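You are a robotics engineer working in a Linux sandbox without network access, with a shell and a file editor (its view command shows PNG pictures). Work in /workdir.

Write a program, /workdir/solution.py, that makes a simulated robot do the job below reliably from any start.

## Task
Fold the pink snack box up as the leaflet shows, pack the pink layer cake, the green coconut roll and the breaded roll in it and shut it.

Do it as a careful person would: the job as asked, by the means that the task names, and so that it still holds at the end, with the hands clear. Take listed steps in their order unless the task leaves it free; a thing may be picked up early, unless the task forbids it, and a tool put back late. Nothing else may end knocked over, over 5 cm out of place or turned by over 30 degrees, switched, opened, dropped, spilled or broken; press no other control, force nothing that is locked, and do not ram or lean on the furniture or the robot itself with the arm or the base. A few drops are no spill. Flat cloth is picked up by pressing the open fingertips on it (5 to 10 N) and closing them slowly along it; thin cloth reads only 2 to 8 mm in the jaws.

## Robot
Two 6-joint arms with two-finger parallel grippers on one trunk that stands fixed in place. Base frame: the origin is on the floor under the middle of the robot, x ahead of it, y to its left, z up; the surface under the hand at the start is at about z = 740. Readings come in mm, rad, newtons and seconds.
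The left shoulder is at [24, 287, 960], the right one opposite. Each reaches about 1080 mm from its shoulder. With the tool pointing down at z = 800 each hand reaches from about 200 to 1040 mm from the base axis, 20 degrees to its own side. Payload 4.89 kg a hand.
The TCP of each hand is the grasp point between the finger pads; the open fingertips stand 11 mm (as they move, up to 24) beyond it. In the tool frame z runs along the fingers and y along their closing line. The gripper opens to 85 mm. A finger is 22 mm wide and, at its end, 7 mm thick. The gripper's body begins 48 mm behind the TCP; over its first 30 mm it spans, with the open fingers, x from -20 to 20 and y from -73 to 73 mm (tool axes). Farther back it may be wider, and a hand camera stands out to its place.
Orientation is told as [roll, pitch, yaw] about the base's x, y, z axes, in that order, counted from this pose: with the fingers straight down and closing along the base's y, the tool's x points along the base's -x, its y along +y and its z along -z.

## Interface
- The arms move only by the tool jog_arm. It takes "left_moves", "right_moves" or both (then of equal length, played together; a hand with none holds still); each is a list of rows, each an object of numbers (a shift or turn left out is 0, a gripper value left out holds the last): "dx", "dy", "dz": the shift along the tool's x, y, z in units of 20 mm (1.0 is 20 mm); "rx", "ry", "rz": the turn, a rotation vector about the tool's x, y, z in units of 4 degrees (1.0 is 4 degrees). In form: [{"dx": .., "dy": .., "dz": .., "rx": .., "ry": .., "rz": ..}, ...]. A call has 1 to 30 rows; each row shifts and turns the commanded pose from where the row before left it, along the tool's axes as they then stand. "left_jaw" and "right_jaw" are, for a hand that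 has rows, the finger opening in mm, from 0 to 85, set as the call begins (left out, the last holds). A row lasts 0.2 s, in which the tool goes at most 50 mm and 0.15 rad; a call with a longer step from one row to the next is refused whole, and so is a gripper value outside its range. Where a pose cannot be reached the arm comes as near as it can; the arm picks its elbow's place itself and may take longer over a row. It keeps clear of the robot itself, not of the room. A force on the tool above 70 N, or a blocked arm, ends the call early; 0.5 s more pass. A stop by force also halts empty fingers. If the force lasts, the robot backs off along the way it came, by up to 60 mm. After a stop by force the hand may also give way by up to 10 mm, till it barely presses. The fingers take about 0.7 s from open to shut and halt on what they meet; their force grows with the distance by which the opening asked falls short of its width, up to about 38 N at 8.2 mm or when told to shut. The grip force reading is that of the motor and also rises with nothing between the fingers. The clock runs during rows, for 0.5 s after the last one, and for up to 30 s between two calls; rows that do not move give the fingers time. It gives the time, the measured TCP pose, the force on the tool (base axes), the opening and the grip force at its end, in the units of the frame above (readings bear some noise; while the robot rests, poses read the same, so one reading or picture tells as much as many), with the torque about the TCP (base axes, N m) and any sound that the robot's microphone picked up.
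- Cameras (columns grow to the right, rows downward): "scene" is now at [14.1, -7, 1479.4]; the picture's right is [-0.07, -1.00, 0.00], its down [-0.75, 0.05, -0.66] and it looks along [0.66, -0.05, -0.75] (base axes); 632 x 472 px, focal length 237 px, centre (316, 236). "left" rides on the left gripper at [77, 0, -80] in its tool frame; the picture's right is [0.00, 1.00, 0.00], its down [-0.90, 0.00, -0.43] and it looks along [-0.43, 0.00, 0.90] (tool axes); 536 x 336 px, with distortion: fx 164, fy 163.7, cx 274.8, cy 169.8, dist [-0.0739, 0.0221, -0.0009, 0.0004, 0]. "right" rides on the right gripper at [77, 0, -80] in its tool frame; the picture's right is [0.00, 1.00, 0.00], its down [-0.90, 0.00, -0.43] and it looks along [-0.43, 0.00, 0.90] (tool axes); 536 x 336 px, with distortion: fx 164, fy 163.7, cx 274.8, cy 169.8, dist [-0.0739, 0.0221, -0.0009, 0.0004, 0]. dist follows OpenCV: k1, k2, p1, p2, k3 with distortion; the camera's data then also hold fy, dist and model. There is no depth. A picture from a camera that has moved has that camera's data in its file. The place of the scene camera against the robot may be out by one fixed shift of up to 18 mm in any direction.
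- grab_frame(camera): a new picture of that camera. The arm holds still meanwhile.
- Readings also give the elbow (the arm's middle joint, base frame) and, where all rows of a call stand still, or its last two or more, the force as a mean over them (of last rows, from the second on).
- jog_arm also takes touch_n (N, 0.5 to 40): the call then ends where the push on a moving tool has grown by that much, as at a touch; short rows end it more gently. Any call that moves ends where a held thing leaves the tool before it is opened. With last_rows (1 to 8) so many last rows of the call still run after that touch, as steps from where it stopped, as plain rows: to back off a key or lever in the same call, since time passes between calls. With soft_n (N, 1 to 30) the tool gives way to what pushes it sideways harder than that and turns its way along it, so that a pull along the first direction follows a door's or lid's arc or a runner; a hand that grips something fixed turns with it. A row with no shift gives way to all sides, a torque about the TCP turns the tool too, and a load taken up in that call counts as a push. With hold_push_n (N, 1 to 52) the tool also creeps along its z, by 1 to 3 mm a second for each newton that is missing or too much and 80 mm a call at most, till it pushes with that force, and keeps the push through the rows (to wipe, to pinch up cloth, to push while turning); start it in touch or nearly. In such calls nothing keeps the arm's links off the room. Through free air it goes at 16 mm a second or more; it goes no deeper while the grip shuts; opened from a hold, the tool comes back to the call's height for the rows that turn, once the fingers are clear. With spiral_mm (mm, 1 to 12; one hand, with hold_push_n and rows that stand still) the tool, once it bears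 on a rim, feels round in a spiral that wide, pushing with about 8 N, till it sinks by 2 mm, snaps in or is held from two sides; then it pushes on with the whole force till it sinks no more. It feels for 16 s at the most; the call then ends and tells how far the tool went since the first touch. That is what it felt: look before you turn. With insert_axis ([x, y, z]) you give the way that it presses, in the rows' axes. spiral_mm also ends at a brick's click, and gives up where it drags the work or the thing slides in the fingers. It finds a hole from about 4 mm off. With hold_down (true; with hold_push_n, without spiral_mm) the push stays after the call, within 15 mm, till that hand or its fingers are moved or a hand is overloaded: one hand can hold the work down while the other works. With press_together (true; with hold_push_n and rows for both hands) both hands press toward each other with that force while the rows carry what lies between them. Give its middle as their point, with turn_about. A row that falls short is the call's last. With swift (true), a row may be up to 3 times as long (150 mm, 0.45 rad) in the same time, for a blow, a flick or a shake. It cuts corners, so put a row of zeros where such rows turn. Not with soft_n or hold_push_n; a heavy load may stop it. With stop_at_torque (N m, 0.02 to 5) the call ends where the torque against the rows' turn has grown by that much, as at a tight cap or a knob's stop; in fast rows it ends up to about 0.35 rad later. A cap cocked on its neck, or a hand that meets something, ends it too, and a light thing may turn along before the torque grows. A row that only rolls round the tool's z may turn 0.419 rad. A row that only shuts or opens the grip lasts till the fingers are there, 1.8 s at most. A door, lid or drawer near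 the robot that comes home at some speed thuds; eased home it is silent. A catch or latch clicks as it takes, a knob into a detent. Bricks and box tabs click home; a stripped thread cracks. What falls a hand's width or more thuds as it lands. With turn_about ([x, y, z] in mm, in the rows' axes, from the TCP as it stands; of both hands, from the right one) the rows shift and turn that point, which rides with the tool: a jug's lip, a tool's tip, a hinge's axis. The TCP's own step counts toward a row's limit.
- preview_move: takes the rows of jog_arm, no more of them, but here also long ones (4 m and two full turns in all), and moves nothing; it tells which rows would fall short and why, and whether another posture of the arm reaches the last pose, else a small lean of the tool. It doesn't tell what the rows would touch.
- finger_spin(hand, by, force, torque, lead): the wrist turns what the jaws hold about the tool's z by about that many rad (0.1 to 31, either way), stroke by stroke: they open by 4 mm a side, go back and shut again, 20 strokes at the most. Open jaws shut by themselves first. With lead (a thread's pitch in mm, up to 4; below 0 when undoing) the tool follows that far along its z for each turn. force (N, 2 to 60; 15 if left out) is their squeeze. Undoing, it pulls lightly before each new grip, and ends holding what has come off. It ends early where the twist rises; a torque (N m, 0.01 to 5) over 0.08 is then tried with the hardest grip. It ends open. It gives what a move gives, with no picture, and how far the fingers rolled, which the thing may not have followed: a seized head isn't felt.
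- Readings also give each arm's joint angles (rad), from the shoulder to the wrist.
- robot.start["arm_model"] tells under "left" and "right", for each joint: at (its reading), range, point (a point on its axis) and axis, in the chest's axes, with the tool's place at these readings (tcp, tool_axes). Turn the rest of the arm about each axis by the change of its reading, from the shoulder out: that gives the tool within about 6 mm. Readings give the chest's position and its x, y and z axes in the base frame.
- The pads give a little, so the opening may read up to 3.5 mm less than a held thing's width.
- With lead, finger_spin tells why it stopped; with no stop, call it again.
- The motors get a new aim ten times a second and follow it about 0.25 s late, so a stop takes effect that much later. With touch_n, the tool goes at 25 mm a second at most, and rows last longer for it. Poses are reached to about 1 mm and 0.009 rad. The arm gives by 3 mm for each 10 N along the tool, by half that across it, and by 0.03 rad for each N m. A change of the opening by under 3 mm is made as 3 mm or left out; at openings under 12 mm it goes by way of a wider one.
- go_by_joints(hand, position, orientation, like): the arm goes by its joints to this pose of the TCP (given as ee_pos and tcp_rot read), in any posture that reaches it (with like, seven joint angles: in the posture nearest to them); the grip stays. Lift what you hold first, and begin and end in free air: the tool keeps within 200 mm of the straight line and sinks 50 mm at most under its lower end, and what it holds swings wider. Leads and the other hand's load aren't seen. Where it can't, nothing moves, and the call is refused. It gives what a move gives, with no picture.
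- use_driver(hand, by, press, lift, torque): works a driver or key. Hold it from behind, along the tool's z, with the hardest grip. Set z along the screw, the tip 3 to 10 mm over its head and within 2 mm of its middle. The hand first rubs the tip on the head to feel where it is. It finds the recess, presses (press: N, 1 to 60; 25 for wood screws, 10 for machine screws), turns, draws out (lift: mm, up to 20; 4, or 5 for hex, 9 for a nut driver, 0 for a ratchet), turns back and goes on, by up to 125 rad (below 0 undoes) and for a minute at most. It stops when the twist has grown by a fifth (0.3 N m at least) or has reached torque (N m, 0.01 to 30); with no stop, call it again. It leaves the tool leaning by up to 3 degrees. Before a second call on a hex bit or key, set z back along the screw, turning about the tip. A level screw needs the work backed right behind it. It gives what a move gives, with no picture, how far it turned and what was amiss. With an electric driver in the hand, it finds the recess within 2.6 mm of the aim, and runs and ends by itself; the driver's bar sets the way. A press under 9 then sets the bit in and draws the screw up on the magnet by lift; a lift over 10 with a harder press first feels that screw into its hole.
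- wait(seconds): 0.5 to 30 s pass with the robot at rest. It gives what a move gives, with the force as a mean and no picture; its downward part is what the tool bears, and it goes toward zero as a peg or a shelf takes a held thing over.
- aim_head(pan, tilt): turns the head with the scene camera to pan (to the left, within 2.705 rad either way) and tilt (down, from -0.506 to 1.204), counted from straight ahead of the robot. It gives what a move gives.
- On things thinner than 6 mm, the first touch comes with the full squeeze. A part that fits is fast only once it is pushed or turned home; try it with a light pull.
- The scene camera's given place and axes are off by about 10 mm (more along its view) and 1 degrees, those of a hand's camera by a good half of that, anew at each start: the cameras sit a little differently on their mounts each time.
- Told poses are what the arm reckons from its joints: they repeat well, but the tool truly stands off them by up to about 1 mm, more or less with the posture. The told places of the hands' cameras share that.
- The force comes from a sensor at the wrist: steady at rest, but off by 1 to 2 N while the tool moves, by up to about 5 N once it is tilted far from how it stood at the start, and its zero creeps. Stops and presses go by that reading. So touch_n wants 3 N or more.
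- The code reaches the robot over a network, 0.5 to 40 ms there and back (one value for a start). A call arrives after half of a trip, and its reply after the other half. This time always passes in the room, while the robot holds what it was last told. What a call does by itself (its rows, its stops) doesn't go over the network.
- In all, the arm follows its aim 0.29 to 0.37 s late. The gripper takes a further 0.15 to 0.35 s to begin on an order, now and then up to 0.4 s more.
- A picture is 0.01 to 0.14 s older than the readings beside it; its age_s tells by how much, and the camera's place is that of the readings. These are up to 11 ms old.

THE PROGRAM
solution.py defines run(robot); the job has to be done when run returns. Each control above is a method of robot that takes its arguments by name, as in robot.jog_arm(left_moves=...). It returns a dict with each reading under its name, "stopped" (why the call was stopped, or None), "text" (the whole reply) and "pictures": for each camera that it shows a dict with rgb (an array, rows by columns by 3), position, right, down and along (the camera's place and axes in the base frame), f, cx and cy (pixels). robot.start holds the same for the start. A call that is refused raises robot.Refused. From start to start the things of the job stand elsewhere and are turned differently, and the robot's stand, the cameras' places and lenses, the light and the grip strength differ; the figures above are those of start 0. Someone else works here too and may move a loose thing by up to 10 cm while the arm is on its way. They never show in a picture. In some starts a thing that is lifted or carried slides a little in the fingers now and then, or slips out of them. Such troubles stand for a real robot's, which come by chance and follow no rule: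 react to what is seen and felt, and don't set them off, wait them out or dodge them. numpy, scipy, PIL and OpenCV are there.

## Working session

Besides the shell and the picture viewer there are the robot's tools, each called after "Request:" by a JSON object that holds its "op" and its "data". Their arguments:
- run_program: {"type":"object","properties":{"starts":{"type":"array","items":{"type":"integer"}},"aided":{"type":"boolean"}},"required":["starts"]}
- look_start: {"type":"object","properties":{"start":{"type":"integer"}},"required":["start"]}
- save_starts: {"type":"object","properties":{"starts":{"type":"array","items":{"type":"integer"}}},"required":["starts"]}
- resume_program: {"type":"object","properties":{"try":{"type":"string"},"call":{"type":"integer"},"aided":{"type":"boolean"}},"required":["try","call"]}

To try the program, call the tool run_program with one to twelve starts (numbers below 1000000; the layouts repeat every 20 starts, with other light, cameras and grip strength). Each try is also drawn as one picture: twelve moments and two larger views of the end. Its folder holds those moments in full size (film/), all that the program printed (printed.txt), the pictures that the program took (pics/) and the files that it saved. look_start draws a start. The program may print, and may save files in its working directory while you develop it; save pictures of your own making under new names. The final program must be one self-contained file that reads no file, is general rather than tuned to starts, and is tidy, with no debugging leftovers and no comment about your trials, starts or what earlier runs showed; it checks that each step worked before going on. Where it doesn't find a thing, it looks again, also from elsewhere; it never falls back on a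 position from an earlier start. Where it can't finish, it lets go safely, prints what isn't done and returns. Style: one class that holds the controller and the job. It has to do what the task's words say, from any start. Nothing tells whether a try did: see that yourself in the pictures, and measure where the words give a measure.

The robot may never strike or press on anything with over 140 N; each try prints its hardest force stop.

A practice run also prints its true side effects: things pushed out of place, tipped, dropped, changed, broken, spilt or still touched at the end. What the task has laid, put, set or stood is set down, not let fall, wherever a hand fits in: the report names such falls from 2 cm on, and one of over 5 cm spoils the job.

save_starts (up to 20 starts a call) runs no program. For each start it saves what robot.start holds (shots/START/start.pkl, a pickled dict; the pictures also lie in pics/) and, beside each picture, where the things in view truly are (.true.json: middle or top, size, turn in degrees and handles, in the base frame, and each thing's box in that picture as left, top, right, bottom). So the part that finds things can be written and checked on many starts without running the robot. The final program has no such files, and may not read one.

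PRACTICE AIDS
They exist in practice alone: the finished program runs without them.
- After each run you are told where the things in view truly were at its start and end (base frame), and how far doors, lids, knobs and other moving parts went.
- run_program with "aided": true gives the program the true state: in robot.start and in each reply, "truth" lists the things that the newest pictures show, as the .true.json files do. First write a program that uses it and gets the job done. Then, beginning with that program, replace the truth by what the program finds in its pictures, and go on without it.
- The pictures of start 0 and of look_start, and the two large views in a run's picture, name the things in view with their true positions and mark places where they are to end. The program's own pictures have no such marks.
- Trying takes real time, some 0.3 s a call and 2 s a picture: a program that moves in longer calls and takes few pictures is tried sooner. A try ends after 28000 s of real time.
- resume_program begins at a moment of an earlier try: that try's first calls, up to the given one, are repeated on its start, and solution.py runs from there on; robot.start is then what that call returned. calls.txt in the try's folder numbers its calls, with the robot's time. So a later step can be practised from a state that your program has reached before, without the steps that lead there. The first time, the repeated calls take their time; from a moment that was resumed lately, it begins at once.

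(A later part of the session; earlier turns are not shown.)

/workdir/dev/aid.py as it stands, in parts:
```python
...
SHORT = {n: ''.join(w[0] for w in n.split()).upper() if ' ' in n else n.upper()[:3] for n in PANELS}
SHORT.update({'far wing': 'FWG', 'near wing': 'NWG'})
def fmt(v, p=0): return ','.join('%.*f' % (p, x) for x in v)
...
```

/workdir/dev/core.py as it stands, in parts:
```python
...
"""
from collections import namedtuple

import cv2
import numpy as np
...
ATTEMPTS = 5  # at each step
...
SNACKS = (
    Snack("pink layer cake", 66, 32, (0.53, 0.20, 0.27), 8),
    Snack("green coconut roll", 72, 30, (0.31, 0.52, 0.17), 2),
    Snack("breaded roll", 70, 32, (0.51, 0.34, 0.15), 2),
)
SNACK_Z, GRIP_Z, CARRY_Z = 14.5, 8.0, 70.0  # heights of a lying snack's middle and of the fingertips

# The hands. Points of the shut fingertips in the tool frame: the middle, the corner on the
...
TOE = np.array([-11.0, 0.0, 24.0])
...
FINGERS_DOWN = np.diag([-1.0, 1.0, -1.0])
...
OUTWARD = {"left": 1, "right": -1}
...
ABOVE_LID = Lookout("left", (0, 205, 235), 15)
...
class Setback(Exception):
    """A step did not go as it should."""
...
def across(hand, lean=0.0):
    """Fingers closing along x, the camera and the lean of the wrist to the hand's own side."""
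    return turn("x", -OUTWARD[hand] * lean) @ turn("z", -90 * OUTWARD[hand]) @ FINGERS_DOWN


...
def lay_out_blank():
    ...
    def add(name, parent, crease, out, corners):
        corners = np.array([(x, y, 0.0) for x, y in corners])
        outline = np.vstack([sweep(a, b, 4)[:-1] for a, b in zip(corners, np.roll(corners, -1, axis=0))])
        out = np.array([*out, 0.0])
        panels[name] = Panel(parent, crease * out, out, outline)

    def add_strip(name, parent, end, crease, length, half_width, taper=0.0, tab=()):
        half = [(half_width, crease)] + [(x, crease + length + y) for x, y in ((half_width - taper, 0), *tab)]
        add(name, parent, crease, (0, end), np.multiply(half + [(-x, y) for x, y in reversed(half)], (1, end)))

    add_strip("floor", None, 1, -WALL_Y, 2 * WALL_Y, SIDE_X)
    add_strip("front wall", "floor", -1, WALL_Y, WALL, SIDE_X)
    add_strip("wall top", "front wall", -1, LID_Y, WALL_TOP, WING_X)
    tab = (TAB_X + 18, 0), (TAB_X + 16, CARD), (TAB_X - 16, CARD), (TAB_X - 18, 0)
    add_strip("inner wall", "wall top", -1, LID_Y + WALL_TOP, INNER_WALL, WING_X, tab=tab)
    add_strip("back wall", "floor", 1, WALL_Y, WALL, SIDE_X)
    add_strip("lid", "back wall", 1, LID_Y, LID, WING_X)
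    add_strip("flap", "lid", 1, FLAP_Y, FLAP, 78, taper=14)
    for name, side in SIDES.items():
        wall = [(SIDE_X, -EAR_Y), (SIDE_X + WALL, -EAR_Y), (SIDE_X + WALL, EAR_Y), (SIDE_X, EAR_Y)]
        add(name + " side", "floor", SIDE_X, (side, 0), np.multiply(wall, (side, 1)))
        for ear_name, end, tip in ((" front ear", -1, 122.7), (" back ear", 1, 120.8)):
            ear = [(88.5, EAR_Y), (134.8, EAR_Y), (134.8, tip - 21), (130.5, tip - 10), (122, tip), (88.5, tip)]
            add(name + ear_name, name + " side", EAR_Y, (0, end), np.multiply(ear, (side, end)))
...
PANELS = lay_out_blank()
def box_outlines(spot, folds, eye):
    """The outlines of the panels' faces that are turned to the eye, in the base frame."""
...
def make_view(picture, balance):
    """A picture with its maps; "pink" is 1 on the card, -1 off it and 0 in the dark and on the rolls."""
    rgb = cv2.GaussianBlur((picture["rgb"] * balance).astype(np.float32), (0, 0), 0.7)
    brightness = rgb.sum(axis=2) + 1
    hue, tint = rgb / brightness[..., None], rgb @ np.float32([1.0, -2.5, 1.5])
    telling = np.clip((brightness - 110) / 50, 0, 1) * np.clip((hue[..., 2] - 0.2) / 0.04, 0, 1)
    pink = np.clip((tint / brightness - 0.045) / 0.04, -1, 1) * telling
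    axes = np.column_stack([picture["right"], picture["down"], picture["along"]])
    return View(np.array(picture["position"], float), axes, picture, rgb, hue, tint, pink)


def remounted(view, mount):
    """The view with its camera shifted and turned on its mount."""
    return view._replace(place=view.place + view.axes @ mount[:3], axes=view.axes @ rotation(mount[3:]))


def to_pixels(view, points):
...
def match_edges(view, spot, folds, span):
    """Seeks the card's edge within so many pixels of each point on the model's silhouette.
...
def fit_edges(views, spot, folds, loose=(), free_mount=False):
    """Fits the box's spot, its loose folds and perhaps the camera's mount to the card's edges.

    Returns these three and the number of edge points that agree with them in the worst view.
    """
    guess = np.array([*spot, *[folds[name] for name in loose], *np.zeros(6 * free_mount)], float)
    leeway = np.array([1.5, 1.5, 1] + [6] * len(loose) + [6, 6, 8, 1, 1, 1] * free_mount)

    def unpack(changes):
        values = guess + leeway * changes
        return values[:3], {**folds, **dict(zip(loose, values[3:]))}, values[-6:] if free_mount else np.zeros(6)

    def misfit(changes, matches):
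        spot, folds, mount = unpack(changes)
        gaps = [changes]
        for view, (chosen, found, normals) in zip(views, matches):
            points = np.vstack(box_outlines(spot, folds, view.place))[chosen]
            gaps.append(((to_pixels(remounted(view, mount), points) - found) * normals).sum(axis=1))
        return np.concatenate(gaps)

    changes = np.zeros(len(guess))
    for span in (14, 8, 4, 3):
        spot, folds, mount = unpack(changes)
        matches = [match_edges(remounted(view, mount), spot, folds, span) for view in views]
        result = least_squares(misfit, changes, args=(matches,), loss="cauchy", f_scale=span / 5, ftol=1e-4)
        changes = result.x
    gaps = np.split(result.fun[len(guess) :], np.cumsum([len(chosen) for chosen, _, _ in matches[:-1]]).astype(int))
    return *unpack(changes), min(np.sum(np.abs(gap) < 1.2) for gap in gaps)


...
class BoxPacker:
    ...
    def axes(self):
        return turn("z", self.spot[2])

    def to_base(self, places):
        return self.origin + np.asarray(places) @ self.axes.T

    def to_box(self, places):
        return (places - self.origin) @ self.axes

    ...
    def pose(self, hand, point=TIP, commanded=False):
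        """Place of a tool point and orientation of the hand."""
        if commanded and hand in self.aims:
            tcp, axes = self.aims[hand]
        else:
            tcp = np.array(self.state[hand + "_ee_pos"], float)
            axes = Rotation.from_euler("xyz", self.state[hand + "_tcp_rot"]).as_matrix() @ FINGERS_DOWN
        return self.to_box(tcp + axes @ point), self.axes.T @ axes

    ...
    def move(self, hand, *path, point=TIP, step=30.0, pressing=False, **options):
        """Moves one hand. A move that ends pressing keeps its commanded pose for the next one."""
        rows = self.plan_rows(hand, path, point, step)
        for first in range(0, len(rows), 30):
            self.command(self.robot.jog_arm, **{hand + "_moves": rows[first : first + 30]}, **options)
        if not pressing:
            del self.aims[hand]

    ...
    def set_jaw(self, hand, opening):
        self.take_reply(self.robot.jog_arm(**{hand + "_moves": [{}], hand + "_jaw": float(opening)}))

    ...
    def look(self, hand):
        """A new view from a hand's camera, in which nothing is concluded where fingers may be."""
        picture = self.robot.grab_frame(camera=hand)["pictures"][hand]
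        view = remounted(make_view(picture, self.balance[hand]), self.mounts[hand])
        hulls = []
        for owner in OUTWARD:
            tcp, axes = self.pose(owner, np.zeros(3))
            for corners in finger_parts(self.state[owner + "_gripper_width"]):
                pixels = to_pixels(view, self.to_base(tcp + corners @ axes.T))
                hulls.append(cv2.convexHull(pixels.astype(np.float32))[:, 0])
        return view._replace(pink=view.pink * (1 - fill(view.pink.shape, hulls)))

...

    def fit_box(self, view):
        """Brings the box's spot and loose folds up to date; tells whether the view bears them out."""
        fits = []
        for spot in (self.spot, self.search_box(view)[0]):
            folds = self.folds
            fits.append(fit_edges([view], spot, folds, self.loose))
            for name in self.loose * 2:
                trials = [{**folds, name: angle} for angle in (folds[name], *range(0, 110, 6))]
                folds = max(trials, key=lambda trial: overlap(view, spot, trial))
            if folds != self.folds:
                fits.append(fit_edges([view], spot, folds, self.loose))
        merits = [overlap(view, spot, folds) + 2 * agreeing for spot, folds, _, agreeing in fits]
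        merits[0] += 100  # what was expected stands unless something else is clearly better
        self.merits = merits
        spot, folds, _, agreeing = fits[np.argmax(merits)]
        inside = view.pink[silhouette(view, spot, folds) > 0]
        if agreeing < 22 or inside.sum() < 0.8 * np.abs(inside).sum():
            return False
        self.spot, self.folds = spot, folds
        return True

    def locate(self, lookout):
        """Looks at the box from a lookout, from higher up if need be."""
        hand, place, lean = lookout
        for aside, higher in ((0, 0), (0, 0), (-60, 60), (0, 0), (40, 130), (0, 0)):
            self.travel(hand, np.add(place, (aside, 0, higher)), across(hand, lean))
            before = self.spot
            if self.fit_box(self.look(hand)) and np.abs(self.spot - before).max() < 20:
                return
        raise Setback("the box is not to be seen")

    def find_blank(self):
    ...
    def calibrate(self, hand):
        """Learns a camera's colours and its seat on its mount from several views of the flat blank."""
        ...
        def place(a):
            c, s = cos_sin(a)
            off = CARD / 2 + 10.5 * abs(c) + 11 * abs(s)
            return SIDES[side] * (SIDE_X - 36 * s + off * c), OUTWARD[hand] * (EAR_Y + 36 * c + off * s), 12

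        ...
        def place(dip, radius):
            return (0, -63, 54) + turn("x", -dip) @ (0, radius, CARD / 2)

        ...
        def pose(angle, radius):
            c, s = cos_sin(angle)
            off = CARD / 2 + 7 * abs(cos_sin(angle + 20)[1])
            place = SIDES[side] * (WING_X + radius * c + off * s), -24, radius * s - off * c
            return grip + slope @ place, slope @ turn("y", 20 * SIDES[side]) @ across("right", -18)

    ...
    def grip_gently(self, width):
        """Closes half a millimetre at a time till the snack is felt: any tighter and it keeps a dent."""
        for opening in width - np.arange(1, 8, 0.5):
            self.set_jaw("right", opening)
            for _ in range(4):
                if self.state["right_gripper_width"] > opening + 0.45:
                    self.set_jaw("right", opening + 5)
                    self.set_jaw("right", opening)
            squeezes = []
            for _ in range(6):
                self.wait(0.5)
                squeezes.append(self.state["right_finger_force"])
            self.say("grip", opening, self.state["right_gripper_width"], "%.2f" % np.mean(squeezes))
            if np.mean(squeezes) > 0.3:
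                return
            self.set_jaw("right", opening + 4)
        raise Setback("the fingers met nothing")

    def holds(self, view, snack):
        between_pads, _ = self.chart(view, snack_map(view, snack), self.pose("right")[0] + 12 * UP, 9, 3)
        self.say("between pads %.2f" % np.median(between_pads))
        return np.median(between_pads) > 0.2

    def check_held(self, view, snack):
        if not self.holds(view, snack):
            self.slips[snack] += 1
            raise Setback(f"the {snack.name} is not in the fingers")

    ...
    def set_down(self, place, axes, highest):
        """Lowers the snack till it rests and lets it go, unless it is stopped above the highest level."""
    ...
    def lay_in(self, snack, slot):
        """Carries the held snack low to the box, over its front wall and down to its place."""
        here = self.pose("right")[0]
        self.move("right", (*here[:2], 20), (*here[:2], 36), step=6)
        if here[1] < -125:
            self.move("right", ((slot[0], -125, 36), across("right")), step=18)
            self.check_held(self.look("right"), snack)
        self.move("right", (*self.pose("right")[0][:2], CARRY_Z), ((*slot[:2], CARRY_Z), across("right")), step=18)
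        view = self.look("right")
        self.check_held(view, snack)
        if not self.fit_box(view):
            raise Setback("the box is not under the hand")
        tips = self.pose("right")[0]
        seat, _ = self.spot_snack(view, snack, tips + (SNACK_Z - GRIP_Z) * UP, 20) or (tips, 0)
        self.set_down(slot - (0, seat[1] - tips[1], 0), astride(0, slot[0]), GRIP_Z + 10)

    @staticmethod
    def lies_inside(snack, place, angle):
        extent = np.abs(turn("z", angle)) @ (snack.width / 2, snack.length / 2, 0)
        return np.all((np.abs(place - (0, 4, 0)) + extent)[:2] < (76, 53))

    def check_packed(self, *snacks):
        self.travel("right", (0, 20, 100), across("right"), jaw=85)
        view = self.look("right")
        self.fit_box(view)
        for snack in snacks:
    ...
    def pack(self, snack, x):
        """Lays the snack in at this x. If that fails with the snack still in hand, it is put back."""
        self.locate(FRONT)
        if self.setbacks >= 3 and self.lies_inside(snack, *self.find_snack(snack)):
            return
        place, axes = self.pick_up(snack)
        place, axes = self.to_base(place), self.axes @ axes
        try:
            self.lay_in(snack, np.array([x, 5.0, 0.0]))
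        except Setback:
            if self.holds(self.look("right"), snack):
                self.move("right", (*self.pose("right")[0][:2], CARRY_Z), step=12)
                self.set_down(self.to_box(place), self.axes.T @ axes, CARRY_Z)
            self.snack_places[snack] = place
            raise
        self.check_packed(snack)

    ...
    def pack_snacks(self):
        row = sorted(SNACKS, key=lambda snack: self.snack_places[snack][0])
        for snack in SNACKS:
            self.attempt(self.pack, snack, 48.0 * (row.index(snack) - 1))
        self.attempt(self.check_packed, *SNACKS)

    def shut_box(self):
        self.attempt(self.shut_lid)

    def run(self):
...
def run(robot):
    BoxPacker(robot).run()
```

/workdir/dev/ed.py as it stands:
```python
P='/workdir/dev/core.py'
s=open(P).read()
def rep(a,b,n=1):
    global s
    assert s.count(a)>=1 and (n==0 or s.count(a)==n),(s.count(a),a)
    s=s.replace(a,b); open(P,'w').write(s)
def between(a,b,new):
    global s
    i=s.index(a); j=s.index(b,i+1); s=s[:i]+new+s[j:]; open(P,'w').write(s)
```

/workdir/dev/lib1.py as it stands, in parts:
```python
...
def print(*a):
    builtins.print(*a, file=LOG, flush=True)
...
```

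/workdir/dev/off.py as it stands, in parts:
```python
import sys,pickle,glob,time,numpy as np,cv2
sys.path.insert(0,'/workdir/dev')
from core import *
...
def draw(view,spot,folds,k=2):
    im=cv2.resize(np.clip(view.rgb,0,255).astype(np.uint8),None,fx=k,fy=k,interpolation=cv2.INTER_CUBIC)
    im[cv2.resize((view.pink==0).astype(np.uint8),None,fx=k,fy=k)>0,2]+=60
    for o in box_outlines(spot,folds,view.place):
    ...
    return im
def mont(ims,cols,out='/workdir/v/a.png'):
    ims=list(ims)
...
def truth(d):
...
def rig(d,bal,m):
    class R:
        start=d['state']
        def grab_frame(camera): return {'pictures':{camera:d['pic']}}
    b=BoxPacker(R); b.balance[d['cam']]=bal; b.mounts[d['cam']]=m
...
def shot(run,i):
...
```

```bash
cd /workdir && cat runs/086_start502/pics/307_left.json | head -c 900; echo; cat > dev/rimset.py <<'E'
import sys,json,re
sys.path.insert(0,'/workdir/dev')
from off import *
from multiprocessing import Pool
CAM=np.column_stack([[0,1,0],[-.903,0,-.43],[-.43,0,.903]])
def load(f):
    p=json.load(open(f[:-4]+'.json')); p['rgb']=cv2.imread(f)[:,:,::-1].copy(); return p
def put(st,hand,tcp,axes):
    st[hand+'_ee_pos']=tcp; st[hand+'_tcp_rot']=Rotation.from_matrix(axes@FINGERS_DOWN).as_euler('xyz'); st[hand+'_gripper_width']=0.
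class Off(BoxPacker):
    def __init__(s):
        class R:
            start={}
            def grab_frame(camera):
                p=load(s.queue.pop(0)); A=np.column_stack([p['right'],p['down'],p['along']])@CAM.T
                put(s.state,camera,np.array(p['position'])-A@[77,0,-80],A); return {'pictures':{camera:p}}
        super().__init__(R); s.stand_by('left'); s.stand_by('right')
    def travel(s,*a,**k): pass
    def stand_by(s,h): put(s.state,h,np.array([600,OUTWARD[h]*700,1100.]),FINGERS_DOWN)
def one(d):
    cv2.setNumThreads(1)
    fs=[f for f in sorted(glob.glob(d+'/pics/*.png')) if '/000_' not in f]
    Ls=[f for f in fs if 'left' in f]; Rs=[f for f in fs if 'right' in f]
    b=Off(); b.queue=Ls[:5]; b.find_blank(); b.calibrate('left'); b.queue=Rs[:4]; b.calibrate('right')
    kinds=''.join('l' if 'left' in f else 'r' for f in fs)
    i=kinds.index('rlllllr',10)
    for n in PANELS:
        if 'side' in n or 'front' in n or n in('wall top','inner wall'): b.folds[n]=90
    b.stand_by('left')
    for _ in range(2): b.queue=[fs[i]]; b.fit_box(b.look('right'))
    b.folds.update({'near back ear':95,'far back ear':95,'near wing':93,'far wing':93,'back wall':48,'lid':23}); b.loose=('back wall','lid','flap')
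    out=[]; j=i+9
    while kinds[j:j+2]!='rr':
        b.queue=[fs[j]]
        if kinds[j]=='r':
            b.stand_by('left'); b.fit_box(b.look('right'))
        else:
            A=across('right',22); put(b.state,'right',b.to_base(np.array([0,-68,52])-A@(TOE+(9,0,0))),b.axes@A)
            out.append((fs[j][-26:-9],b.look('left'),b.spot,dict(b.folds)))
        j+=1
    return out
if __name__=='__main__':
    S=sum(Pool(6).map(one,sorted(glob.glob('/workdir/runs/08[36]_*'))),[])
    pickle.dump(S,open('/tmp/rim.pkl','wb'))
    for n,v,spot,folds in S:
        b=Off(); b.spot,b.folds,b.loose=spot,folds,('back wall','lid','flap'); ok=b.fit_box(v)
        print(n,ok,np.array([folds[k] for k in b.loose]),'->',b.spot-spot,np.array([b.folds[k] for k in b.loose]))
E
nproc; time python dev/rimset.py
```

```text
{"position": [603.4, 371.9, 1054.7], "right": [0.9989, -0.0469, -0.0006], "down": [-0.0354, -0.762, 0.6466], "along": [-0.0307, -0.6459, -0.7627], "f": 164.0, "cx": 274.8, "cy": 169.8, "fy": 163.7, "dist": [-0.0739, 0.0221, -0.0009, 0.0004, 0], "model": "radial", "age_s": 0.129}
2
start500/pics/309 True [42.7 23.   0. ] -> [-1.1  4.   0.2] [43.7 29.2 -3.6]
start500/pics/311 True [42.7 23.   0. ] -> [-0.9  3.9  0.1] [43.3 29.7 -4.3]
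start503/pics/309 True [45. 23.  0.] -> [ 0.5  2.4 -0.2] [45.4 26.1  0. ]
start503/pics/311 True [45. 23.  0.] -> [ 0.4  3.8 -0.2] [46.3 25.4 -1.6]
start504/pics/313 True [46.8 24.2  0. ] -> [-1.2  4.1  0. ] [45.3 28.1 -2.9]
start504/pics/315 True [46.8 24.2  0. ] -> [-1.6  4.2 -0. ] [45.9 27.4 -3.6]
start506/pics/308 True [45.4 23.   0. ] -> [-1.   2.3 -0.4] [44.7 26.8 -1.9]
start506/pics/310 True [45.4 23.   0. ] -> [-0.8  2.8 -0.1] [43.9 28.5 -3.6]
start508/pics/311 True [42. 23.  0.] -> [ 0.3 12.5 -0.1] [58.3 13.2 -6.6]
start508/pics/313 True [42. 23.  0.] -> [ 0.3 12.5  0. ] [58.1 13.5 -4.7]
start510/pics/312 True [43.8 23.   0. ] -> [0.3 0.2 0.3] [38.9 34.   1. ]
start510/pics/314 True [43.8 23.   0. ] -> [0.2 0.2 0.1] [39.4 33.4  0.5]
start511/pics/314 True [41.7 23.   0. ] -> [-0.1  0.4 -0.2] [40.9 31.7 -1.1]
start511/pics/331 True [43.9 23.4  0. ] -> [ 0.1  1.8 -0.1] [44.8 27.  -2.1]
start511/pics/347 True [42.9 23.9  0. ] -> [0.3 3.2 0.1] [43.9 29.2 -3.8]
start511/pics/349 True [42.9 23.9  0. ] -> [ 0.2 13.3 -0.1] [57.8 13.9 -7.7]
start513/pics/308 True [45.7 23.2  0. ] -> [-1.   5.1  0.4] [45.2 27.1 -3.8]
start513/pics/310 True [45.7 23.2  0. ] -> [-1.3  5.9  0.3] [45.2 27.5 -4.3]
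start515/pics/314 True [40.6 23.   0. ] -> [ 1.5 14.   0.4] [60.3 10.6 -5.2]
start515/pics/316 True [40.6 23.   0. ] -> [1.5 3.6 0.3] [42.1 31.  -2.8]
start519/pics/310 True [45.2 24.5  0. ] -> [-0.5  0.4  0. ] [42.2 30.3 -3.2]
start519/pics/312 True [45.2 24.5  0. ] -> [-0.2  0.4  0.3] [42.6 29.5 -2.7]
start501/pics/343 True [48. 23.  0.] -> [0.7 5.3 0.4] [44.2 29.2 -4.1]
start501/pics/345 True [48. 23.  0.] -> [0.4 7.3 0.4] [45.8 28.3 -7.3]
start502/pics/307 True [47.3 24.7  0. ] -> [-1.4  3.9  0.1] [46.  27.3 -5.4]
start502/pics/324 True [47.4 25.2  0. ] -> [-1.8  0.8 -0. ] [45.3 27.7 -4. ]
start502/pics/326 True [47.4 25.2  0. ] -> [-1.6  2.  -0.1] [44.6 28.5 -4.3]
start505/pics/306 True [47.7 23.8  0. ] -> [ 0.2  4.2 -0. ] [46.  26.1 -3.1]
start505/pics/308 True [47.7 23.8  0. ] -> [0.5 0.4 0.1] [42.9 28.7 -0.5]
start507/pics/306 True [45.1 25.8  0. ] -> [-2.4  5.1 -0.1] [44.3 28.5 -2.4]
start507/pics/308 True [45.1 25.8  0. ] -> [-2.3  4.9  0. ] [44.1 28.8 -2.6]
start509/pics/319 True [40.3 23.7  0. ] -> [0.1 5.2 0.1] [42.6 30.3 -3.8]
start509/pics/321 True [40.3 23.7  0. ] -> [0.1 5.8 0. ] [44.3 28.3 -3.4]
start512/pics/313 True [45.4 23.2  0. ] -> [0.6 2.7 0.1] [45.  26.4 -1.2]
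start512/pics/316 True [45.4 23.2  0. ] -> [0.7 0.4 0.1] [43.8 27.   0.7]
start514/pics/341 True [45.3 25.5  0. ] -> [-0.1  6.6  0.1] [47.7 26.3 -3.3]
start514/pics/343 True [45.3 25.5  0. ] -> [0.3 5.  0.3] [45.8 27.6 -2.2]
start516/pics/312 True [47.4 25.   0. ] -> [-0.7  0.6  0.1] [41.9 30.4 -0.6]
start516/pics/314 True [47.4 25.   0. ] -> [-0.3  0.5  0.3] [40.5 32.4 -1. ]
start517/pics/312 True [40.9 42.9  0. ] -> [-0.4  4.4 -0.3] [43.6 29.3 -3.5]
start517/pics/314 True [40.9 42.9  0. ] -> [ 0.1  4.6 -0.1] [42.8 30.6 -3.8]
start518/pics/312 True [47.1 23.   0. ] -> [-0.5  2.7 -0.5] [45.7 27.  -3.5]
start518/pics/314 True [47.1 23.   0. ] -> [-0.4  3.4 -0.3] [45.9 27.1 -4.6]
real	0m48.610s
user	1m11.232s
sys	0m0.860s
```

```bash
cd /workdir && cat > dev/rimtest.py <<'E'
import sys
sys.path.insert(0,'/workdir/dev')
from rimset import *
import core
def variant(nq,lee):
    def fit_edges(views, spot, folds, loose=(), free_mount=False):
        guess = np.array([*spot, *[folds[name] for name in loose], *np.zeros(6 * free_mount)], float)
        leeway = np.array([lee, lee, 1] + [6] * len(loose) + [6, 6, 8, 1, 1, 1] * free_mount)
        def unpack(changes):
            values = guess + leeway * changes
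            return values[:3], {**folds, **dict(zip(loose, values[3:]))}, values[-6:] if free_mount else np.zeros(6)
        def misfit(changes, matches):
            spot, folds, mount = unpack(changes)
            gaps = [changes]
            for view, (chosen, found, normals) in zip(views, matches):
                points = np.vstack(box_outlines(spot, folds, view.place))[chosen]
                gaps.append(((to_pixels(remounted(view, mount), points) - found) * normals).sum(axis=1))
            return np.concatenate(gaps)
        def loss(z):
            r=np.array([np.log1p(z),1/(1+z),-1/(1+z)**2]); r[:,:nq]=[z[:nq],np.ones(nq),np.zeros(nq)]; return r
        changes = np.zeros(len(guess))
        for span in (14, 8, 4, 3):
            spot, folds, mount = unpack(changes)
            matches = [match_edges(remounted(view, mount), spot, folds, span) for view in views]
            result = least_squares(misfit, changes, args=(matches,), loss=loss, f_scale=span / 5, ftol=1e-4)
            changes = result.x
        gaps = np.split(result.fun[len(guess) :], np.cumsum([len(chosen) for chosen, _, _ in matches[:-1]]).astype(int))
        return *unpack(changes), min(np.sum(np.abs(gap) < 1.2) for gap in gaps)
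    return fit_edges
V=[variant(0,1.5),variant(3,1.5),variant(3,.7),variant(3,.02)]
def job(s):
    cv2.setNumThreads(1); n,v,spot,folds=s; out=[]
    for f in V:
        core.fit_edges=f
        b=Off(); b.spot,b.folds,b.loose=spot,folds,('back wall','lid','flap'); ok=b.fit_box(v)
        out.append('%d %5.1f %3.0f %3.0f %3.0f'%(ok,(b.spot-spot)[1],*[b.folds[k] for k in b.loose]))
    return n[5:8]+n[-4:]+' '+' | '.join(out)
if __name__=='__main__':
    S=L('/tmp/rim.pkl')
    for l in Pool(2).map(job,S): print(l)
    n,v,spot,folds=S[8]; ims=[]
    for f in (V[0],V[3]):
        r=f([v],spot,folds,('back wall','lid','flap')); ims.append(draw(v,r[0],r[1],5)[550:1400,950:1800])
    mont(ims,2)
E
time python dev/rimtest.py
```

```text
500/309 1   4.0  44  29  -4 | 1   1.3  41  31  -1 | 1   0.3  40  32  -0 | 1   0.0  40  32  -0
500/311 1   3.9  43  30  -4 | 1   0.9  41  32  -1 | 1   0.2  40  33  -1 | 1   0.0  40  33  -1
503/309 1   2.4  45  26   0 | 1   0.9  44  27   1 | 1   0.3  44  28   1 | 1   0.0  43  28   2
503/311 1   3.8  46  25  -2 | 1   0.8  42  31  -0 | 1   0.2  41  32   1 | 1   0.0  41  32   1
504/313 1   4.1  45  28  -3 | 1   0.8  42  31  -1 | 1   0.1  42  31   0 | 1   0.0  41  31  -0
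504/315 1   4.2  46  27  -4 | 1   0.4  42  31  -0 | 1   0.1  42  31  -1 | 1   0.0  41  32  -1
506/308 1   2.3  45  27  -2 | 1   1.0  42  30  -1 | 1   0.3  41  31  -1 | 1   0.0  43  28  -0
506/310 1   2.8  44  29  -4 | 1   0.9  43  28  -2 | 1   0.2  43  28  -1 | 1   0.0  43  28  -1
508/311 1  12.5  58  13  -7 | 1   0.8  43  30  -1 | 1   0.2  42  30  -0 | 1   0.0  45  26   1
508/313 1  12.5  58  13  -5 | 1   1.0  43  30  -0 | 1   0.2  42  31  -0 | 1   0.0  43  29   1
510/312 1   0.2  39  34   1 | 1  -0.0  39  34   1 | 1   0.0  39  34   1 | 1   0.0  40  33   1
510/314 1   0.2  39  33   1 | 1   0.0  39  33   1 | 1   0.0  39  34   1 | 1   0.0  39  34   1
511/314 1   0.4  41  32  -1 | 1  -0.1  40  32   0 | 1   0.2  41  32  -1 | 1   0.0  40  32  -0
511/331 1   1.8  45  27  -2 | 1   0.8  42  31  -1 | 1   0.1  41  31  -1 | 1   0.0  43  29  -0
511/347 1   3.2  44  29  -4 | 1   0.6  41  31  -2 | 1   0.2  41  32  -1 | 1   0.0  41  32  -2
511/349 1  13.3  58  14  -8 | 1   0.9  42  31  -2 | 1   0.2  41  32  -1 | 1   0.0  41  32  -1
513/308 1   5.1  45  27  -4 | 1   1.2  42  30  -1 | 1   0.2  41  31  -0 | 1   0.0  40  31   1
513/310 1   5.9  45  28  -4 | 1   0.8  40  32  -0 | 1   0.2  40  32  -0 | 1   0.0  40  32   0
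515/314 1  14.0  60  11  -5 | 1   0.4  41  32  -1 | 1   0.2  40  32  -0 | 1   0.0  40  33  -1
515/316 1   3.6  42  31  -3 | 1   0.2  39  33  -2 | 1   0.1  40  33  -0 | 1   0.0  39  34  -1
519/310 1   0.4  42  30  -3 | 1   0.3  42  30  -3 | 1   0.1  42  30  -3 | 1   0.0  42  31  -3
519/312 1   0.4  43  30  -3 | 1   0.4  43  29  -3 | 1   0.1  43  29  -2 | 1   0.0  43  29  -2
501/343 1   5.3  44  29  -4 | 1   0.6  40  33  -0 | 1   0.2  40  33  -0 | 1   0.0  42  30   1
501/345 1   7.3  46  28  -7 | 1   1.0  40  33  -1 | 1   0.2  39  33  -1 | 1   0.0  39  34  -1
502/307 1   3.9  46  27  -5 | 1   0.5  43  30  -2 | 1   0.2  43  30  -1 | 1   0.0  42  30  -1
502/324 1   0.8  45  28  -4 | 1   0.3  45  28  -3 | 1   0.1  47  24  -2 | 1   0.0  45  28  -2
502/326 1   2.0  45  28  -4 | 1   0.8  44  29  -3 | 1   0.1  43  30  -3 | 1   0.0  43  30  -2
505/306 1   4.2  46  26  -3 | 1   0.5  43  29   0 | 1   0.2  42  29   0 | 1   0.0  45  25   1
505/308 1   0.4  43  29  -0 | 1   0.3  43  29  -1 | 1   0.1  43  29  -0 | 1   0.0  43  29  -0
507/306 1   5.1  44  28  -2 | 1   0.7  40  32   1 | 1   0.2  39  33   1 | 1   0.0  39  33   4
507/308 1   4.9  44  29  -3 | 1   0.8  40  32   1 | 1   0.2  40  32   2 | 1   0.0  39  33   3
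509/319 1   5.2  43  30  -4 | 1   0.8  39  34  -0 | 1   0.2  38  35  -0 | 1   0.0  38  34   1
509/321 1   5.8  44  28  -3 | 1   1.2  39  33  -0 | 1   0.3  38  34   1 | 1   0.0  38  34   1
512/313 1   2.7  45  26  -1 | 1   0.6  43  29   0 | 1   0.2  42  29   0 | 1   0.0  42  29   0
512/316 1   0.4  44  27   1 | 1   0.5  45  26   1 | 1   0.2  44  26   1 | 1   0.0  43  27   1
514/341 1   6.6  48  26  -3 | 1   1.0  43  31   1 | 1   0.2  42  31   2 | 1   0.0  42  31   2
514/343 1   5.0  46  28  -2 | 1   0.9  42  31   1 | 1   0.2  41  32   2 | 1   0.0  41  32   2
516/312 1   0.6  42  30  -1 | 1   0.4  42  31  -1 | 1   0.1  41  32  -0 | 1   0.0  41  32  -0
516/314 1   0.5  41  32  -1 | 1   0.3  40  33  -1 | 1   0.1  43  29   0 | 1   0.0  40  33  -1
517/312 1   4.4  44  29  -3 | 1   1.0  40  33  -1 | 1   0.2  39  34  -0 | 1   0.0  39  33  -0
517/314 1   4.6  43  31  -4 | 1   1.3  40  33  -1 | 1   0.3  39  34  -0 | 1   0.0  38  34  -0
518/312 1   2.7  46  27  -4 | 1   0.7  44  29  -2 | 1   0.2  43  29  -2 | 1   0.0  43  29  -2
518/314 1   3.4  46  27  -5 | 1   0.9  43  29  -2 | 1   0.2  45  27  -1 | 1   0.0  43  30  -2
real	0m55.317s
user	1m37.996s
sys	0m1.290s
```

View /workdir/v/a.png

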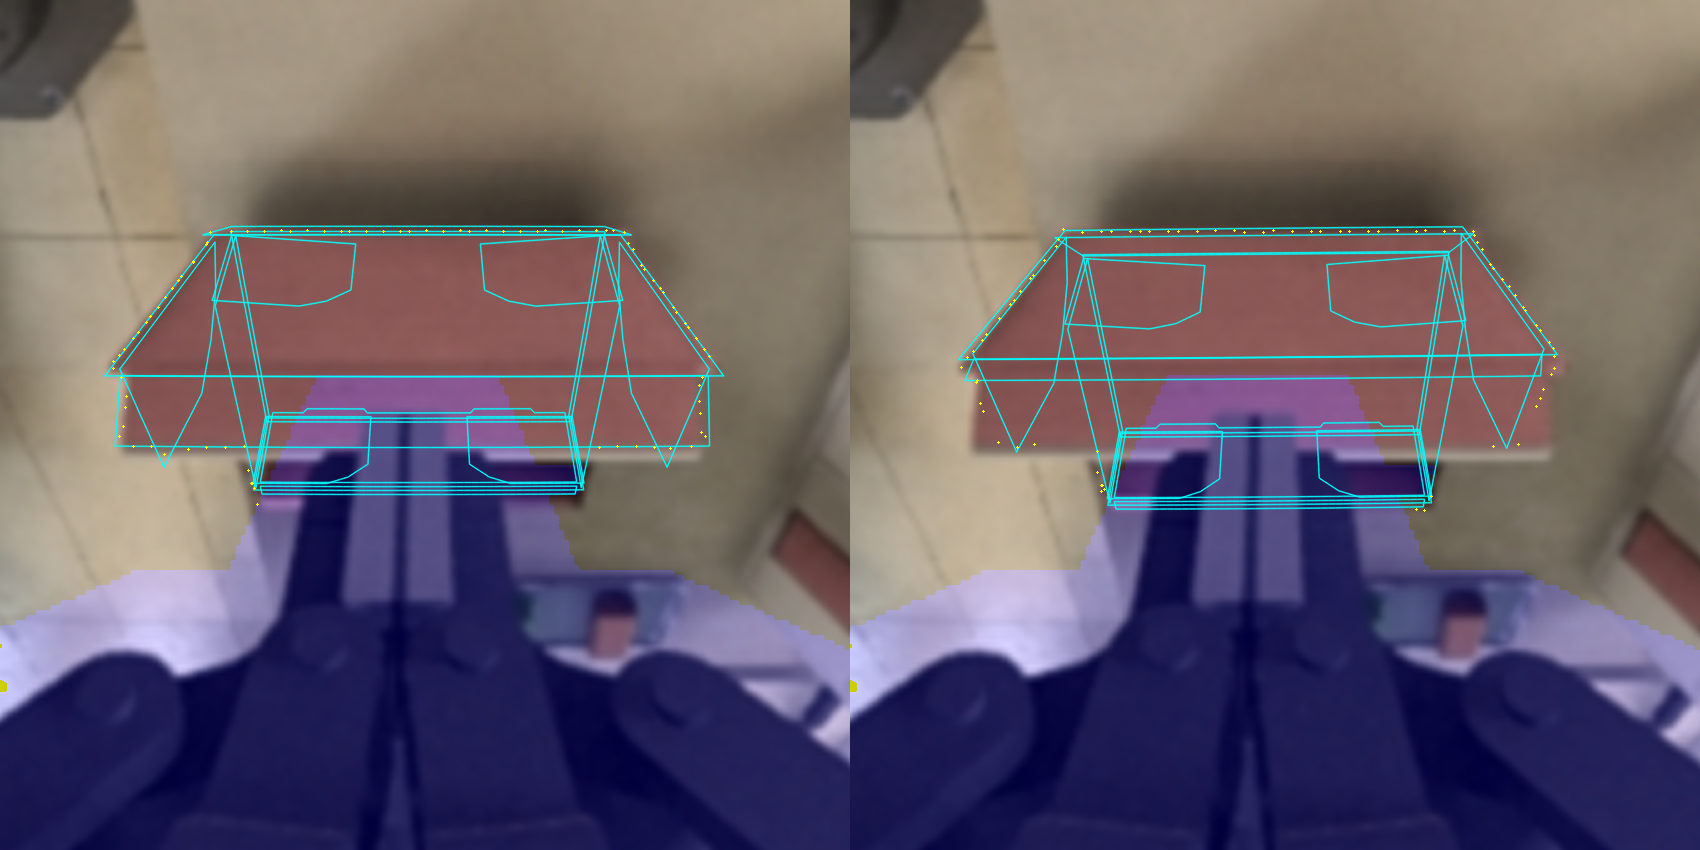

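```bash
cd /workdir && cat > dev/alltest.py <<'E'
import sys
sys.path.insert(0,'/workdir/dev')
from rimtest import *
def job(a):
    cv2.setNumThreads(1); run,i,step=a
    d,b,v=shot(run,i)
    if 'pink snack box' not in d['seen']: return None
    ts,tf=truth(d); rng=np.random.default_rng(i+int(run[-3:])); spot,folds=b.spot,b.folds
    ang=rng.uniform(0,6.3); r=rng.choice([6,12,25,70]); off=np.array([r*np.cos(ang),r*np.sin(ang),rng.normal()*min(r/4,8)])
    out=[]
    for o in (0*off,off):
        for f in V[:2]:
            core.fit_edges=f; b.spot,b.folds=spot+o,folds; ok=b.fit_box(v)
            fe=[abs(b.folds[n]-tf[n]) for n in b.loose if TN[n] in d['seen']]
            out.append((ok,np.abs(b.spot-ts)[:2].max(),max(fe,default=0)))
    return step+d['cam'][0],out
if __name__=='__main__':
    J=[]
    for d in sorted(glob.glob('/workdir/runs/081_*')):
        for l in open(d+'/log.txt'):
            w=l.split()
            if w[1]=='==': step=w[2]
            if w[1]=='fit': J.append((d.split('/')[-1],int(w[2]),step))
    R=[r for r in Pool(2).map(job,J) if r]
    for s in dict.fromkeys(r[0] for r in R):
        A=np.array([r[1] for r in R if r[0]==s],float)
        print('%-18s %3d'%(s,len(A)),' | '.join('f%d %.1f/%4.1f a%.0f/%2.0f'%((A[:,k,0]==0).sum(),A[A[:,k,0]>0,k,1].mean(),A[A[:,k,0]>0,k,1].max(),A[:,k,2].mean(),A[:,k,2].max()) for k in range(4)))
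E
time OMP_NUM_THREADS=1 OPENBLAS_NUM_THREADS=1 python dev/alltest.py
```

```text
fold_sider          72 f0 0.7/ 1.7 a0/ 2 | f0 0.7/ 1.7 a0/ 2 | f0 0.7/ 1.9 a2/120 | f0 0.9/12.5 a0/10
fold_front_earr     24 f0 0.8/ 1.8 a1/ 3 | f0 0.8/ 1.8 a1/ 3 | f0 0.8/ 2.0 a7/73 | f0 1.7/17.2 a5/55
lift_front_wallr    12 f0 0.8/ 3.0 a1/ 3 | f0 0.8/ 2.4 a1/ 2 | f0 1.0/ 3.1 a1/ 3 | f2 3.6/19.5 a5/20
roll_front_wallr    12 f0 1.3/ 2.4 a5/ 6 | f0 1.2/ 2.0 a4/ 5 | f0 1.3/ 2.4 a4/ 5 | f1 1.4/ 3.0 a5/14
fold_back_earr      12 f0 1.5/ 2.2 a0/ 0 | f0 1.4/ 2.1 a0/ 0 | f0 1.5/ 2.2 a0/ 0 | f2 1.2/ 2.0 a0/ 0
fold_back_earl      36 f0 0.6/ 1.4 a0/ 1 | f0 0.6/ 1.4 a0/ 1 | f0 0.6/ 1.4 a2/78 | f0 2.1/15.7 a7/78
lift_lidl           12 f0 1.0/ 2.6 a1/ 2 | f0 0.8/ 1.8 a1/ 2 | f0 1.2/ 2.3 a1/ 3 | f0 5.0/24.5 a4/26
raise_back_walll    12 f0 1.2/ 2.6 a1/ 2 | f0 0.8/ 1.7 a1/ 2 | f0 1.3/ 2.9 a1/ 2 | f0 2.4/ 7.3 a2/ 8
raise_back_wallr    12 f0 1.2/ 2.6 a2/ 4 | f0 1.3/ 2.9 a2/ 4 | f0 1.1/ 2.5 a2/ 4 | f0 3.7/25.4 a5/26
fold_wingr          24 f0 1.3/ 2.5 a1/ 3 | f0 1.7/ 2.7 a1/ 2 | f0 1.2/ 2.5 a1/ 3 | f0 10.4/55.8 a6/24
fold_flapr          24 f0 1.4/ 2.6 a3/ 7 | f0 1.3/ 2.5 a2/ 7 | f0 1.3/ 3.0 a4/27 | f1 8.3/55.1 a6/27
fold_flapl          24 f0 1.9/ 3.4 a3/ 5 | f0 0.8/ 1.9 a2/ 4 | f3 3.0/11.6 a4/15 | f4 7.5/24.3 a13/122
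packr              108 f0 1.5/ 4.0 a0/ 0 | f0 1.4/ 3.9 a0/ 0 | f7 1.5/ 4.3 a0/ 0 | f8 1.7/23.8 a0/ 0
check_packedr       12 f0 1.9/ 3.6 a0/ 0 | f0 1.9/ 3.6 a0/ 0 | f1 6.9/40.9 a0/ 0 | f3 2.0/ 3.5 a0/ 0
shut_lidr           36 f0 1.3/ 3.3 a3/ 7 | f0 1.3/ 3.3 a5/83 | f0 1.3/ 3.3 a6/93 | f0 1.4/ 3.1 a5/24
shut_lidl           12 f0 1.5/ 3.2 a12/14 | f0 1.4/ 3.0 a12/14 | f0 4.4/36.5 a17/69 | f1 6.4/17.8 a14/31
real	5m41.651s
user	11m12.755s
sys	0m2.676s
```

```bash
cd /workdir/dev && python - <<'E'
from ed import *
rep('from collections import namedtuple\n','from collections import namedtuple\nfrom contextlib import suppress\n')
rep('''SNACK_Z, GRIP_Z, CARRY_Z = 14.5, 8.0, 70.0  # heights of a lying snack's middle and of the fingertips
''','''SNACK_Z = 14.5  # the middle of a lying snack
GRIP_Z, LIFT_Z, CARRY_Z = 8.0, 36.0, 70.0  # the fingertips as they take it, clear the dish and clear the box
HALT_Y = -125.0  # over the bare table between the two
''')
rep('def fit_edges(views, spot, folds, loose=(), free_mount=False):','def fit_edges(views, spot, folds, loose=(), free_y=True, free_mount=False):')
rep('leeway = np.array([1.5, 1.5, 1] +','leeway = np.array([1.5, 1.5 * free_y, 1] +')
rep('    def fit_box(self, view):','    def fit_box(self, view, free_y=True):')
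rep('fits.append(fit_edges([view], spot, folds, self.loose))','fits.append(fit_edges([view], spot, folds, self.loose, free_y))',2)
rep('''        hand, place, lean = lookout
''','''        hand, place, lean = lookout
        free_y = lookout != ABOVE_LID or not self.holder  # from there a slight shift looks like other fold angles
''')
rep('if self.fit_box(self.look(hand)) and','if self.fit_box(self.look(hand), free_y) and')
rep('''            self.slips[snack] += 1
            raise Setback(f"the {snack.name} is not in the fingers")''','''            raise Setback(f"the {snack.name} is not in the fingers")''')
rep('''(*here[:2], 20), (*here[:2], 36), step=6)
        if here[1] < -125:
            self.move("right", ((slot[0], -125, 36), across("right")), step=18)''','''(*here[:2], 20), (*here[:2], LIFT_Z), step=6)
        if here[1] < HALT_Y:
            self.move("right", ((slot[0], HALT_Y, LIFT_Z), across("right")), step=18)''')
rep('''    @staticmethod
    def lies_inside(''','''    def put_back(self, snack, place, axes):
        """Returns the snack to its place if, over the bare table, it is still seen in the fingers."""
        for _ in range(ATTEMPTS):
            x, y = self.pose("right")[0][:2]
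            height = CARRY_Z if max(y, place[1]) > HALT_Y + 3 else LIFT_Z
            with suppress(Setback):
                self.move("right", (x, y, height), (x, HALT_Y, height), step=8)
                if self.holds(self.look("right"), snack):
                    self.set_down(place, axes, LIFT_Z + 10)
                else:
                    self.slips[snack] += 1
                return

    @staticmethod
    def lies_inside(''')
rep('''            if self.holds(self.look("right"), snack):
                self.move("right", (*self.pose("right")[0][:2], CARRY_Z), step=12)
                self.set_down(self.to_box(place), self.axes.T @ axes, CARRY_Z)
            self.snack_places''','''            self.put_back(snack, self.to_box(place), self.axes.T @ axes)
            self.snack_places''')
E
cd /workdir && cat > dev/ytest.py <<'E'
import sys
sys.path.insert(0,'/workdir/dev')
from rimset import *
def rim(s):
    cv2.setNumThreads(1); n,v,spot,folds=s; out=[]; rng=np.random.default_rng(int(n[-3:]))
    for k in range(4):
        b=Off(); b.spot,b.loose=spot+rng.normal(size=3)*(.7,.7,.3)*(k>0),('back wall','lid','flap'); b.folds=dict(folds)
        for f in b.loose[:2]: b.folds[f]+=rng.normal()*2*(k>0)
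        s0=b.spot; ok=b.fit_box(v,False); out.append((ok,*(b.spot-s0),*[b.folds[k] for k in b.loose]))
    return out
def job(a):
    cv2.setNumThreads(1); run,i,step=a; d,b,v=shot(run,i); ts,tf=truth(d); spot,folds=b.spot,b.folds; out=[]
    for fy in (True,False):
        b.spot,b.folds=spot,folds; ok=b.fit_box(v,fy)
        out.append((ok,np.abs(b.spot-ts)[:2].max(),max([abs(b.folds[n]-tf[n]) for n in b.loose if TN[n] in d['seen']],default=0)))
    return step,out
if __name__=='__main__':
    A=np.vstack(Pool(2).map(rim,L('/tmp/rim.pkl'))); print(len(A),'min',A.min(0),'max',A.max(0),'ymoved',(abs(A[:,2])>.1).sum()); print(A[abs(A[:,2])>.1])
    J=[]
    for d in sorted(glob.glob('/workdir/runs/081_*')):
        for l in open(d+'/log.txt'):
            w=l.split()
            if w[1]=='==': step=w[2]
            if w[1]=='fit' and w[3]=='l' and step!='fold_back_ear': J.append((d.split('/')[-1],int(w[2]),step))
    R=Pool(2).map(job,J)
    for s in dict.fromkeys(r[0] for r in R):
        A=np.array([r[1] for r in R if r[0]==s],float)
        print('%-18s %3d'%(s,len(A)),' | '.join('f%d %.1f/%4.1f a%.0f/%2.0f'%((A[:,k,0]==0).sum(),A[:,k,1].mean(),A[:,k,1].max(),A[:,k,2].mean(),A[:,k,2].max()) for k in range(2)))
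E
time OMP_NUM_THREADS=1 OPENBLAS_NUM_THREADS=1 python dev/ytest.py; grep "==" runs/084_start511/log.txt | tail -7; grep "==" runs/081_start402/log.txt | tail -7
```

```text
172 min [ 1.  -3.2 -4.  -1.5 37.3 24.2 -3.8] max [ 1.   3.1  0.   0.8 46.1 34.9  5.2] ymoved 1
[[ 1.   1.1 -4.   0.1 38.4 32.6  5.2]]
lift_lid            12 f0 1.0/ 2.6 a1/ 2 | f0 0.8/ 1.4 a1/ 2
raise_back_wall     12 f0 1.2/ 2.6 a1/ 2 | f0 0.9/ 1.4 a1/ 2
fold_flap           24 f0 1.9/ 3.4 a3/ 5 | f0 1.3/ 2.6 a3/ 5
shut_lid            12 f0 1.5/ 3.2 a12/14 | f0 1.5/ 3.3 a12/16
518 == fold_wing far call 242
546 == fold_flap call 251
614 == pack pink layer cake -48.0 call 288
650 == pack green coconut roll 0.0 call 315
686 == pack breaded roll 48.0 call 343
728 == check_packed pink layer cake green coconut roll breaded roll call 375
730 == shut_lid call 377
553 == fold_wing far call 245
581 == fold_flap call 254
647 == pack pink layer cake -48.0 call 291
684 == pack green coconut roll 0.0 call 318
729 == pack breaded roll 48.0 call 352
773 == check_packed pink layer cake green coconut roll breaded roll call 384
774 == shut_lid call 386
real	1m24.034s
user	2m30.361s
sys	0m1.692s
```

```bash
cd /workdir && dev/rs 084_start511 288 <<'E'
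real = b.lay_in; seen = set()
def lay_in(snack, slot):
    if snack in seen: return real(snack, slot)
    seen.add(snack); k = SNACKS.index(snack); x, y, _ = b.pose("right")[0]
    if k == 0: b.move("right", (x, y, 21), step=6)
    if k == 1: b.move("right", (x, y, 36), (x, -125, 36), (x, -125, 70), ((*slot[:2], 70), across("right")), step=12)
    if k == 2:
        b.move("right", (x, y, 24), step=6); w = b.state["right_gripper_width"]
        b.set_jaw("right", w + 6); b.move("right", (x, y, 35), step=6); b.set_jaw("right", w)
    raise Setback("faked")
b.lay_in = lay_in
b.pack_snacks(); b.shut_box()
E
```

```text
(no output)
```

Request:
{"op": "resume_program", "data": {"try": "084_start511", "call": 288, "aided": true}}

```text
start 511: the program ran to its end; ended at 937 s after 213 calls; force stops 0; side effects: none; picture: runs/088_start511/film.png
truly, at the start (base frame, mm): pink snack box middle [668.0, 47.0, 741.0], turned -1.0 degrees; pink layer cake middle [594.0, -227.0, 754.0], turned -85.0 degrees; pink snack box inside top [668.0, 49.0, 743.0], turned -1.0 degrees; green coconut roll middle [669.0, -215.0, 755.0], turned -81.0 degrees; breaded roll middle [743.0, -204.0, 755.0], turned -77.0 degrees; pink snack box back wall middle [669.0, 139.0, 741.0], turned to -0.0 degrees (shut 90.0, open 0.0); pink snack box left back ear middle [557.0, 140.0, 741.0], turned to 0.0 degrees (shut 90.0, open 0.0); pink snack box left side middle [556.0, 49.0, 741.0], turned to -0.0 degrees (shut 90.0, open 0.0); pink snack box lid middle [670.0, 226.0, 741.0], turned to -0.0 degrees (shut 90.0, open 0.0); pink snack box left lid wing middle [569.0, 230.0, 741.0], turned to 0.0 degrees (shut 90.0, open 0.0); square bamboo tray middle [638.0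, -480.0, 751.0], turned -90.0 degrees; pink snack box right back ear middle [780.0, 137.0, 741.0], turned to 0.0 degrees (shut 90.0, open 0.0); pink snack box right side middle [779.0, 46.0, 741.0], turned to -0.0 degrees (shut 90.0, open 0.0); pink snack box right lid wing middle [770.0, 228.0, 741.0], turned to 0.0 degrees (shut 90.0, open 0.0); pink snack box front wall middle [667.0, -44.0, 741.0], turned to -0.0 degrees (shut 90.0, open 0.0); pink snack box lid flap middle [671.0, 308.0, 741.0], turned to 0.0 degrees (shut 90.0, open 0.0)
truly, at the end (base frame, mm): pink snack box wall top middle [600.0, -5.0, 791.0], turned to 93.7 degrees (shut 90.0, open 0.0); pink snack box front wall middle [600.0, -8.0, 767.0], turned to 89.4 degrees (shut 90.0, open 0.0); pink snack box lid flap middle [600.0, 3.0, 772.0], turned to 87.5 degrees (shut 90.0, open 0.0); pink snack box inner wall middle [600.0, -1.0, 766.0], turned to 85.5 degrees (shut 90.0, open 0.0); steel cake dish middle [668.0, -215.0, 744.0], turned -81.0 degrees; pink snack box lid middle [598.0, 66.0, 792.0], turned to 92.1 degrees (shut 90.0, open 0.0); pink snack box left lid wing middle [517.0, 60.0, 773.0], turned to 91.8 degrees (shut 90.0, open 0.0); pink snack box right side middle [685.0, 61.0, 767.0], turned to 89.8 degrees (shut 90.0, open 0.0); pink snack box left side middle [512.0, 56.0, 767.0], turned to 90.1 degrees (shut 90.0, open 0.0); pink snack box back wall middle [596.0, 126.0, 767.0], turned to 87.4 degrees (shut 90.0, open 0.0); leaflet middle [924.0, 40.0, 873.0], turned -90.0 degrees; square bamboo tray middle [638.0, -480.0, 751.0], turned -90.0 degrees; carrier handle middle [880.0, -370.0, 748.0], turned -90.0 degrees
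truly, parts that move: pink snack box back wall turns from 90 (shut) to 0 (open) degrees: -0 at the start, -0 to 90.7 on the way, 87.4 at the end; pink snack box left back ear turns from 90 (shut) to 0 (open) degrees: 0 at the start, -37.4 to 162.3 on the way, 90.3 at the end; pink snack box left side turns from 90 (shut) to 0 (open) degrees: -0 at the start, -0.1 to 148.9 on the way, 90.1 at the end; pink snack box lid turns from 90 (shut) to 0 (open) degrees: -0 at the start, -0 to 92.1 on the way, 92.1 at the end; pink snack box left lid wing turns from 90 (shut) to 0 (open) degrees: 0 at the start, 0 to 157 on the way, 91.8 at the end; pink snack box right back ear turns from 90 (shut) to 0 (open) degrees: 0 at the start, -32.9 to 162.6 on the way, 90.1 at the end; pink snack box right side turns from 90 (shut) to 0 (open) degrees: -0 at the start, -0 to 148 on the way, 89.8 at the end; pink snack box right lid wing turns from 90 (shut) to 0 (open) degrees: 0 at the start, 0 to 157.6 on the way, 92.1 at the end
```

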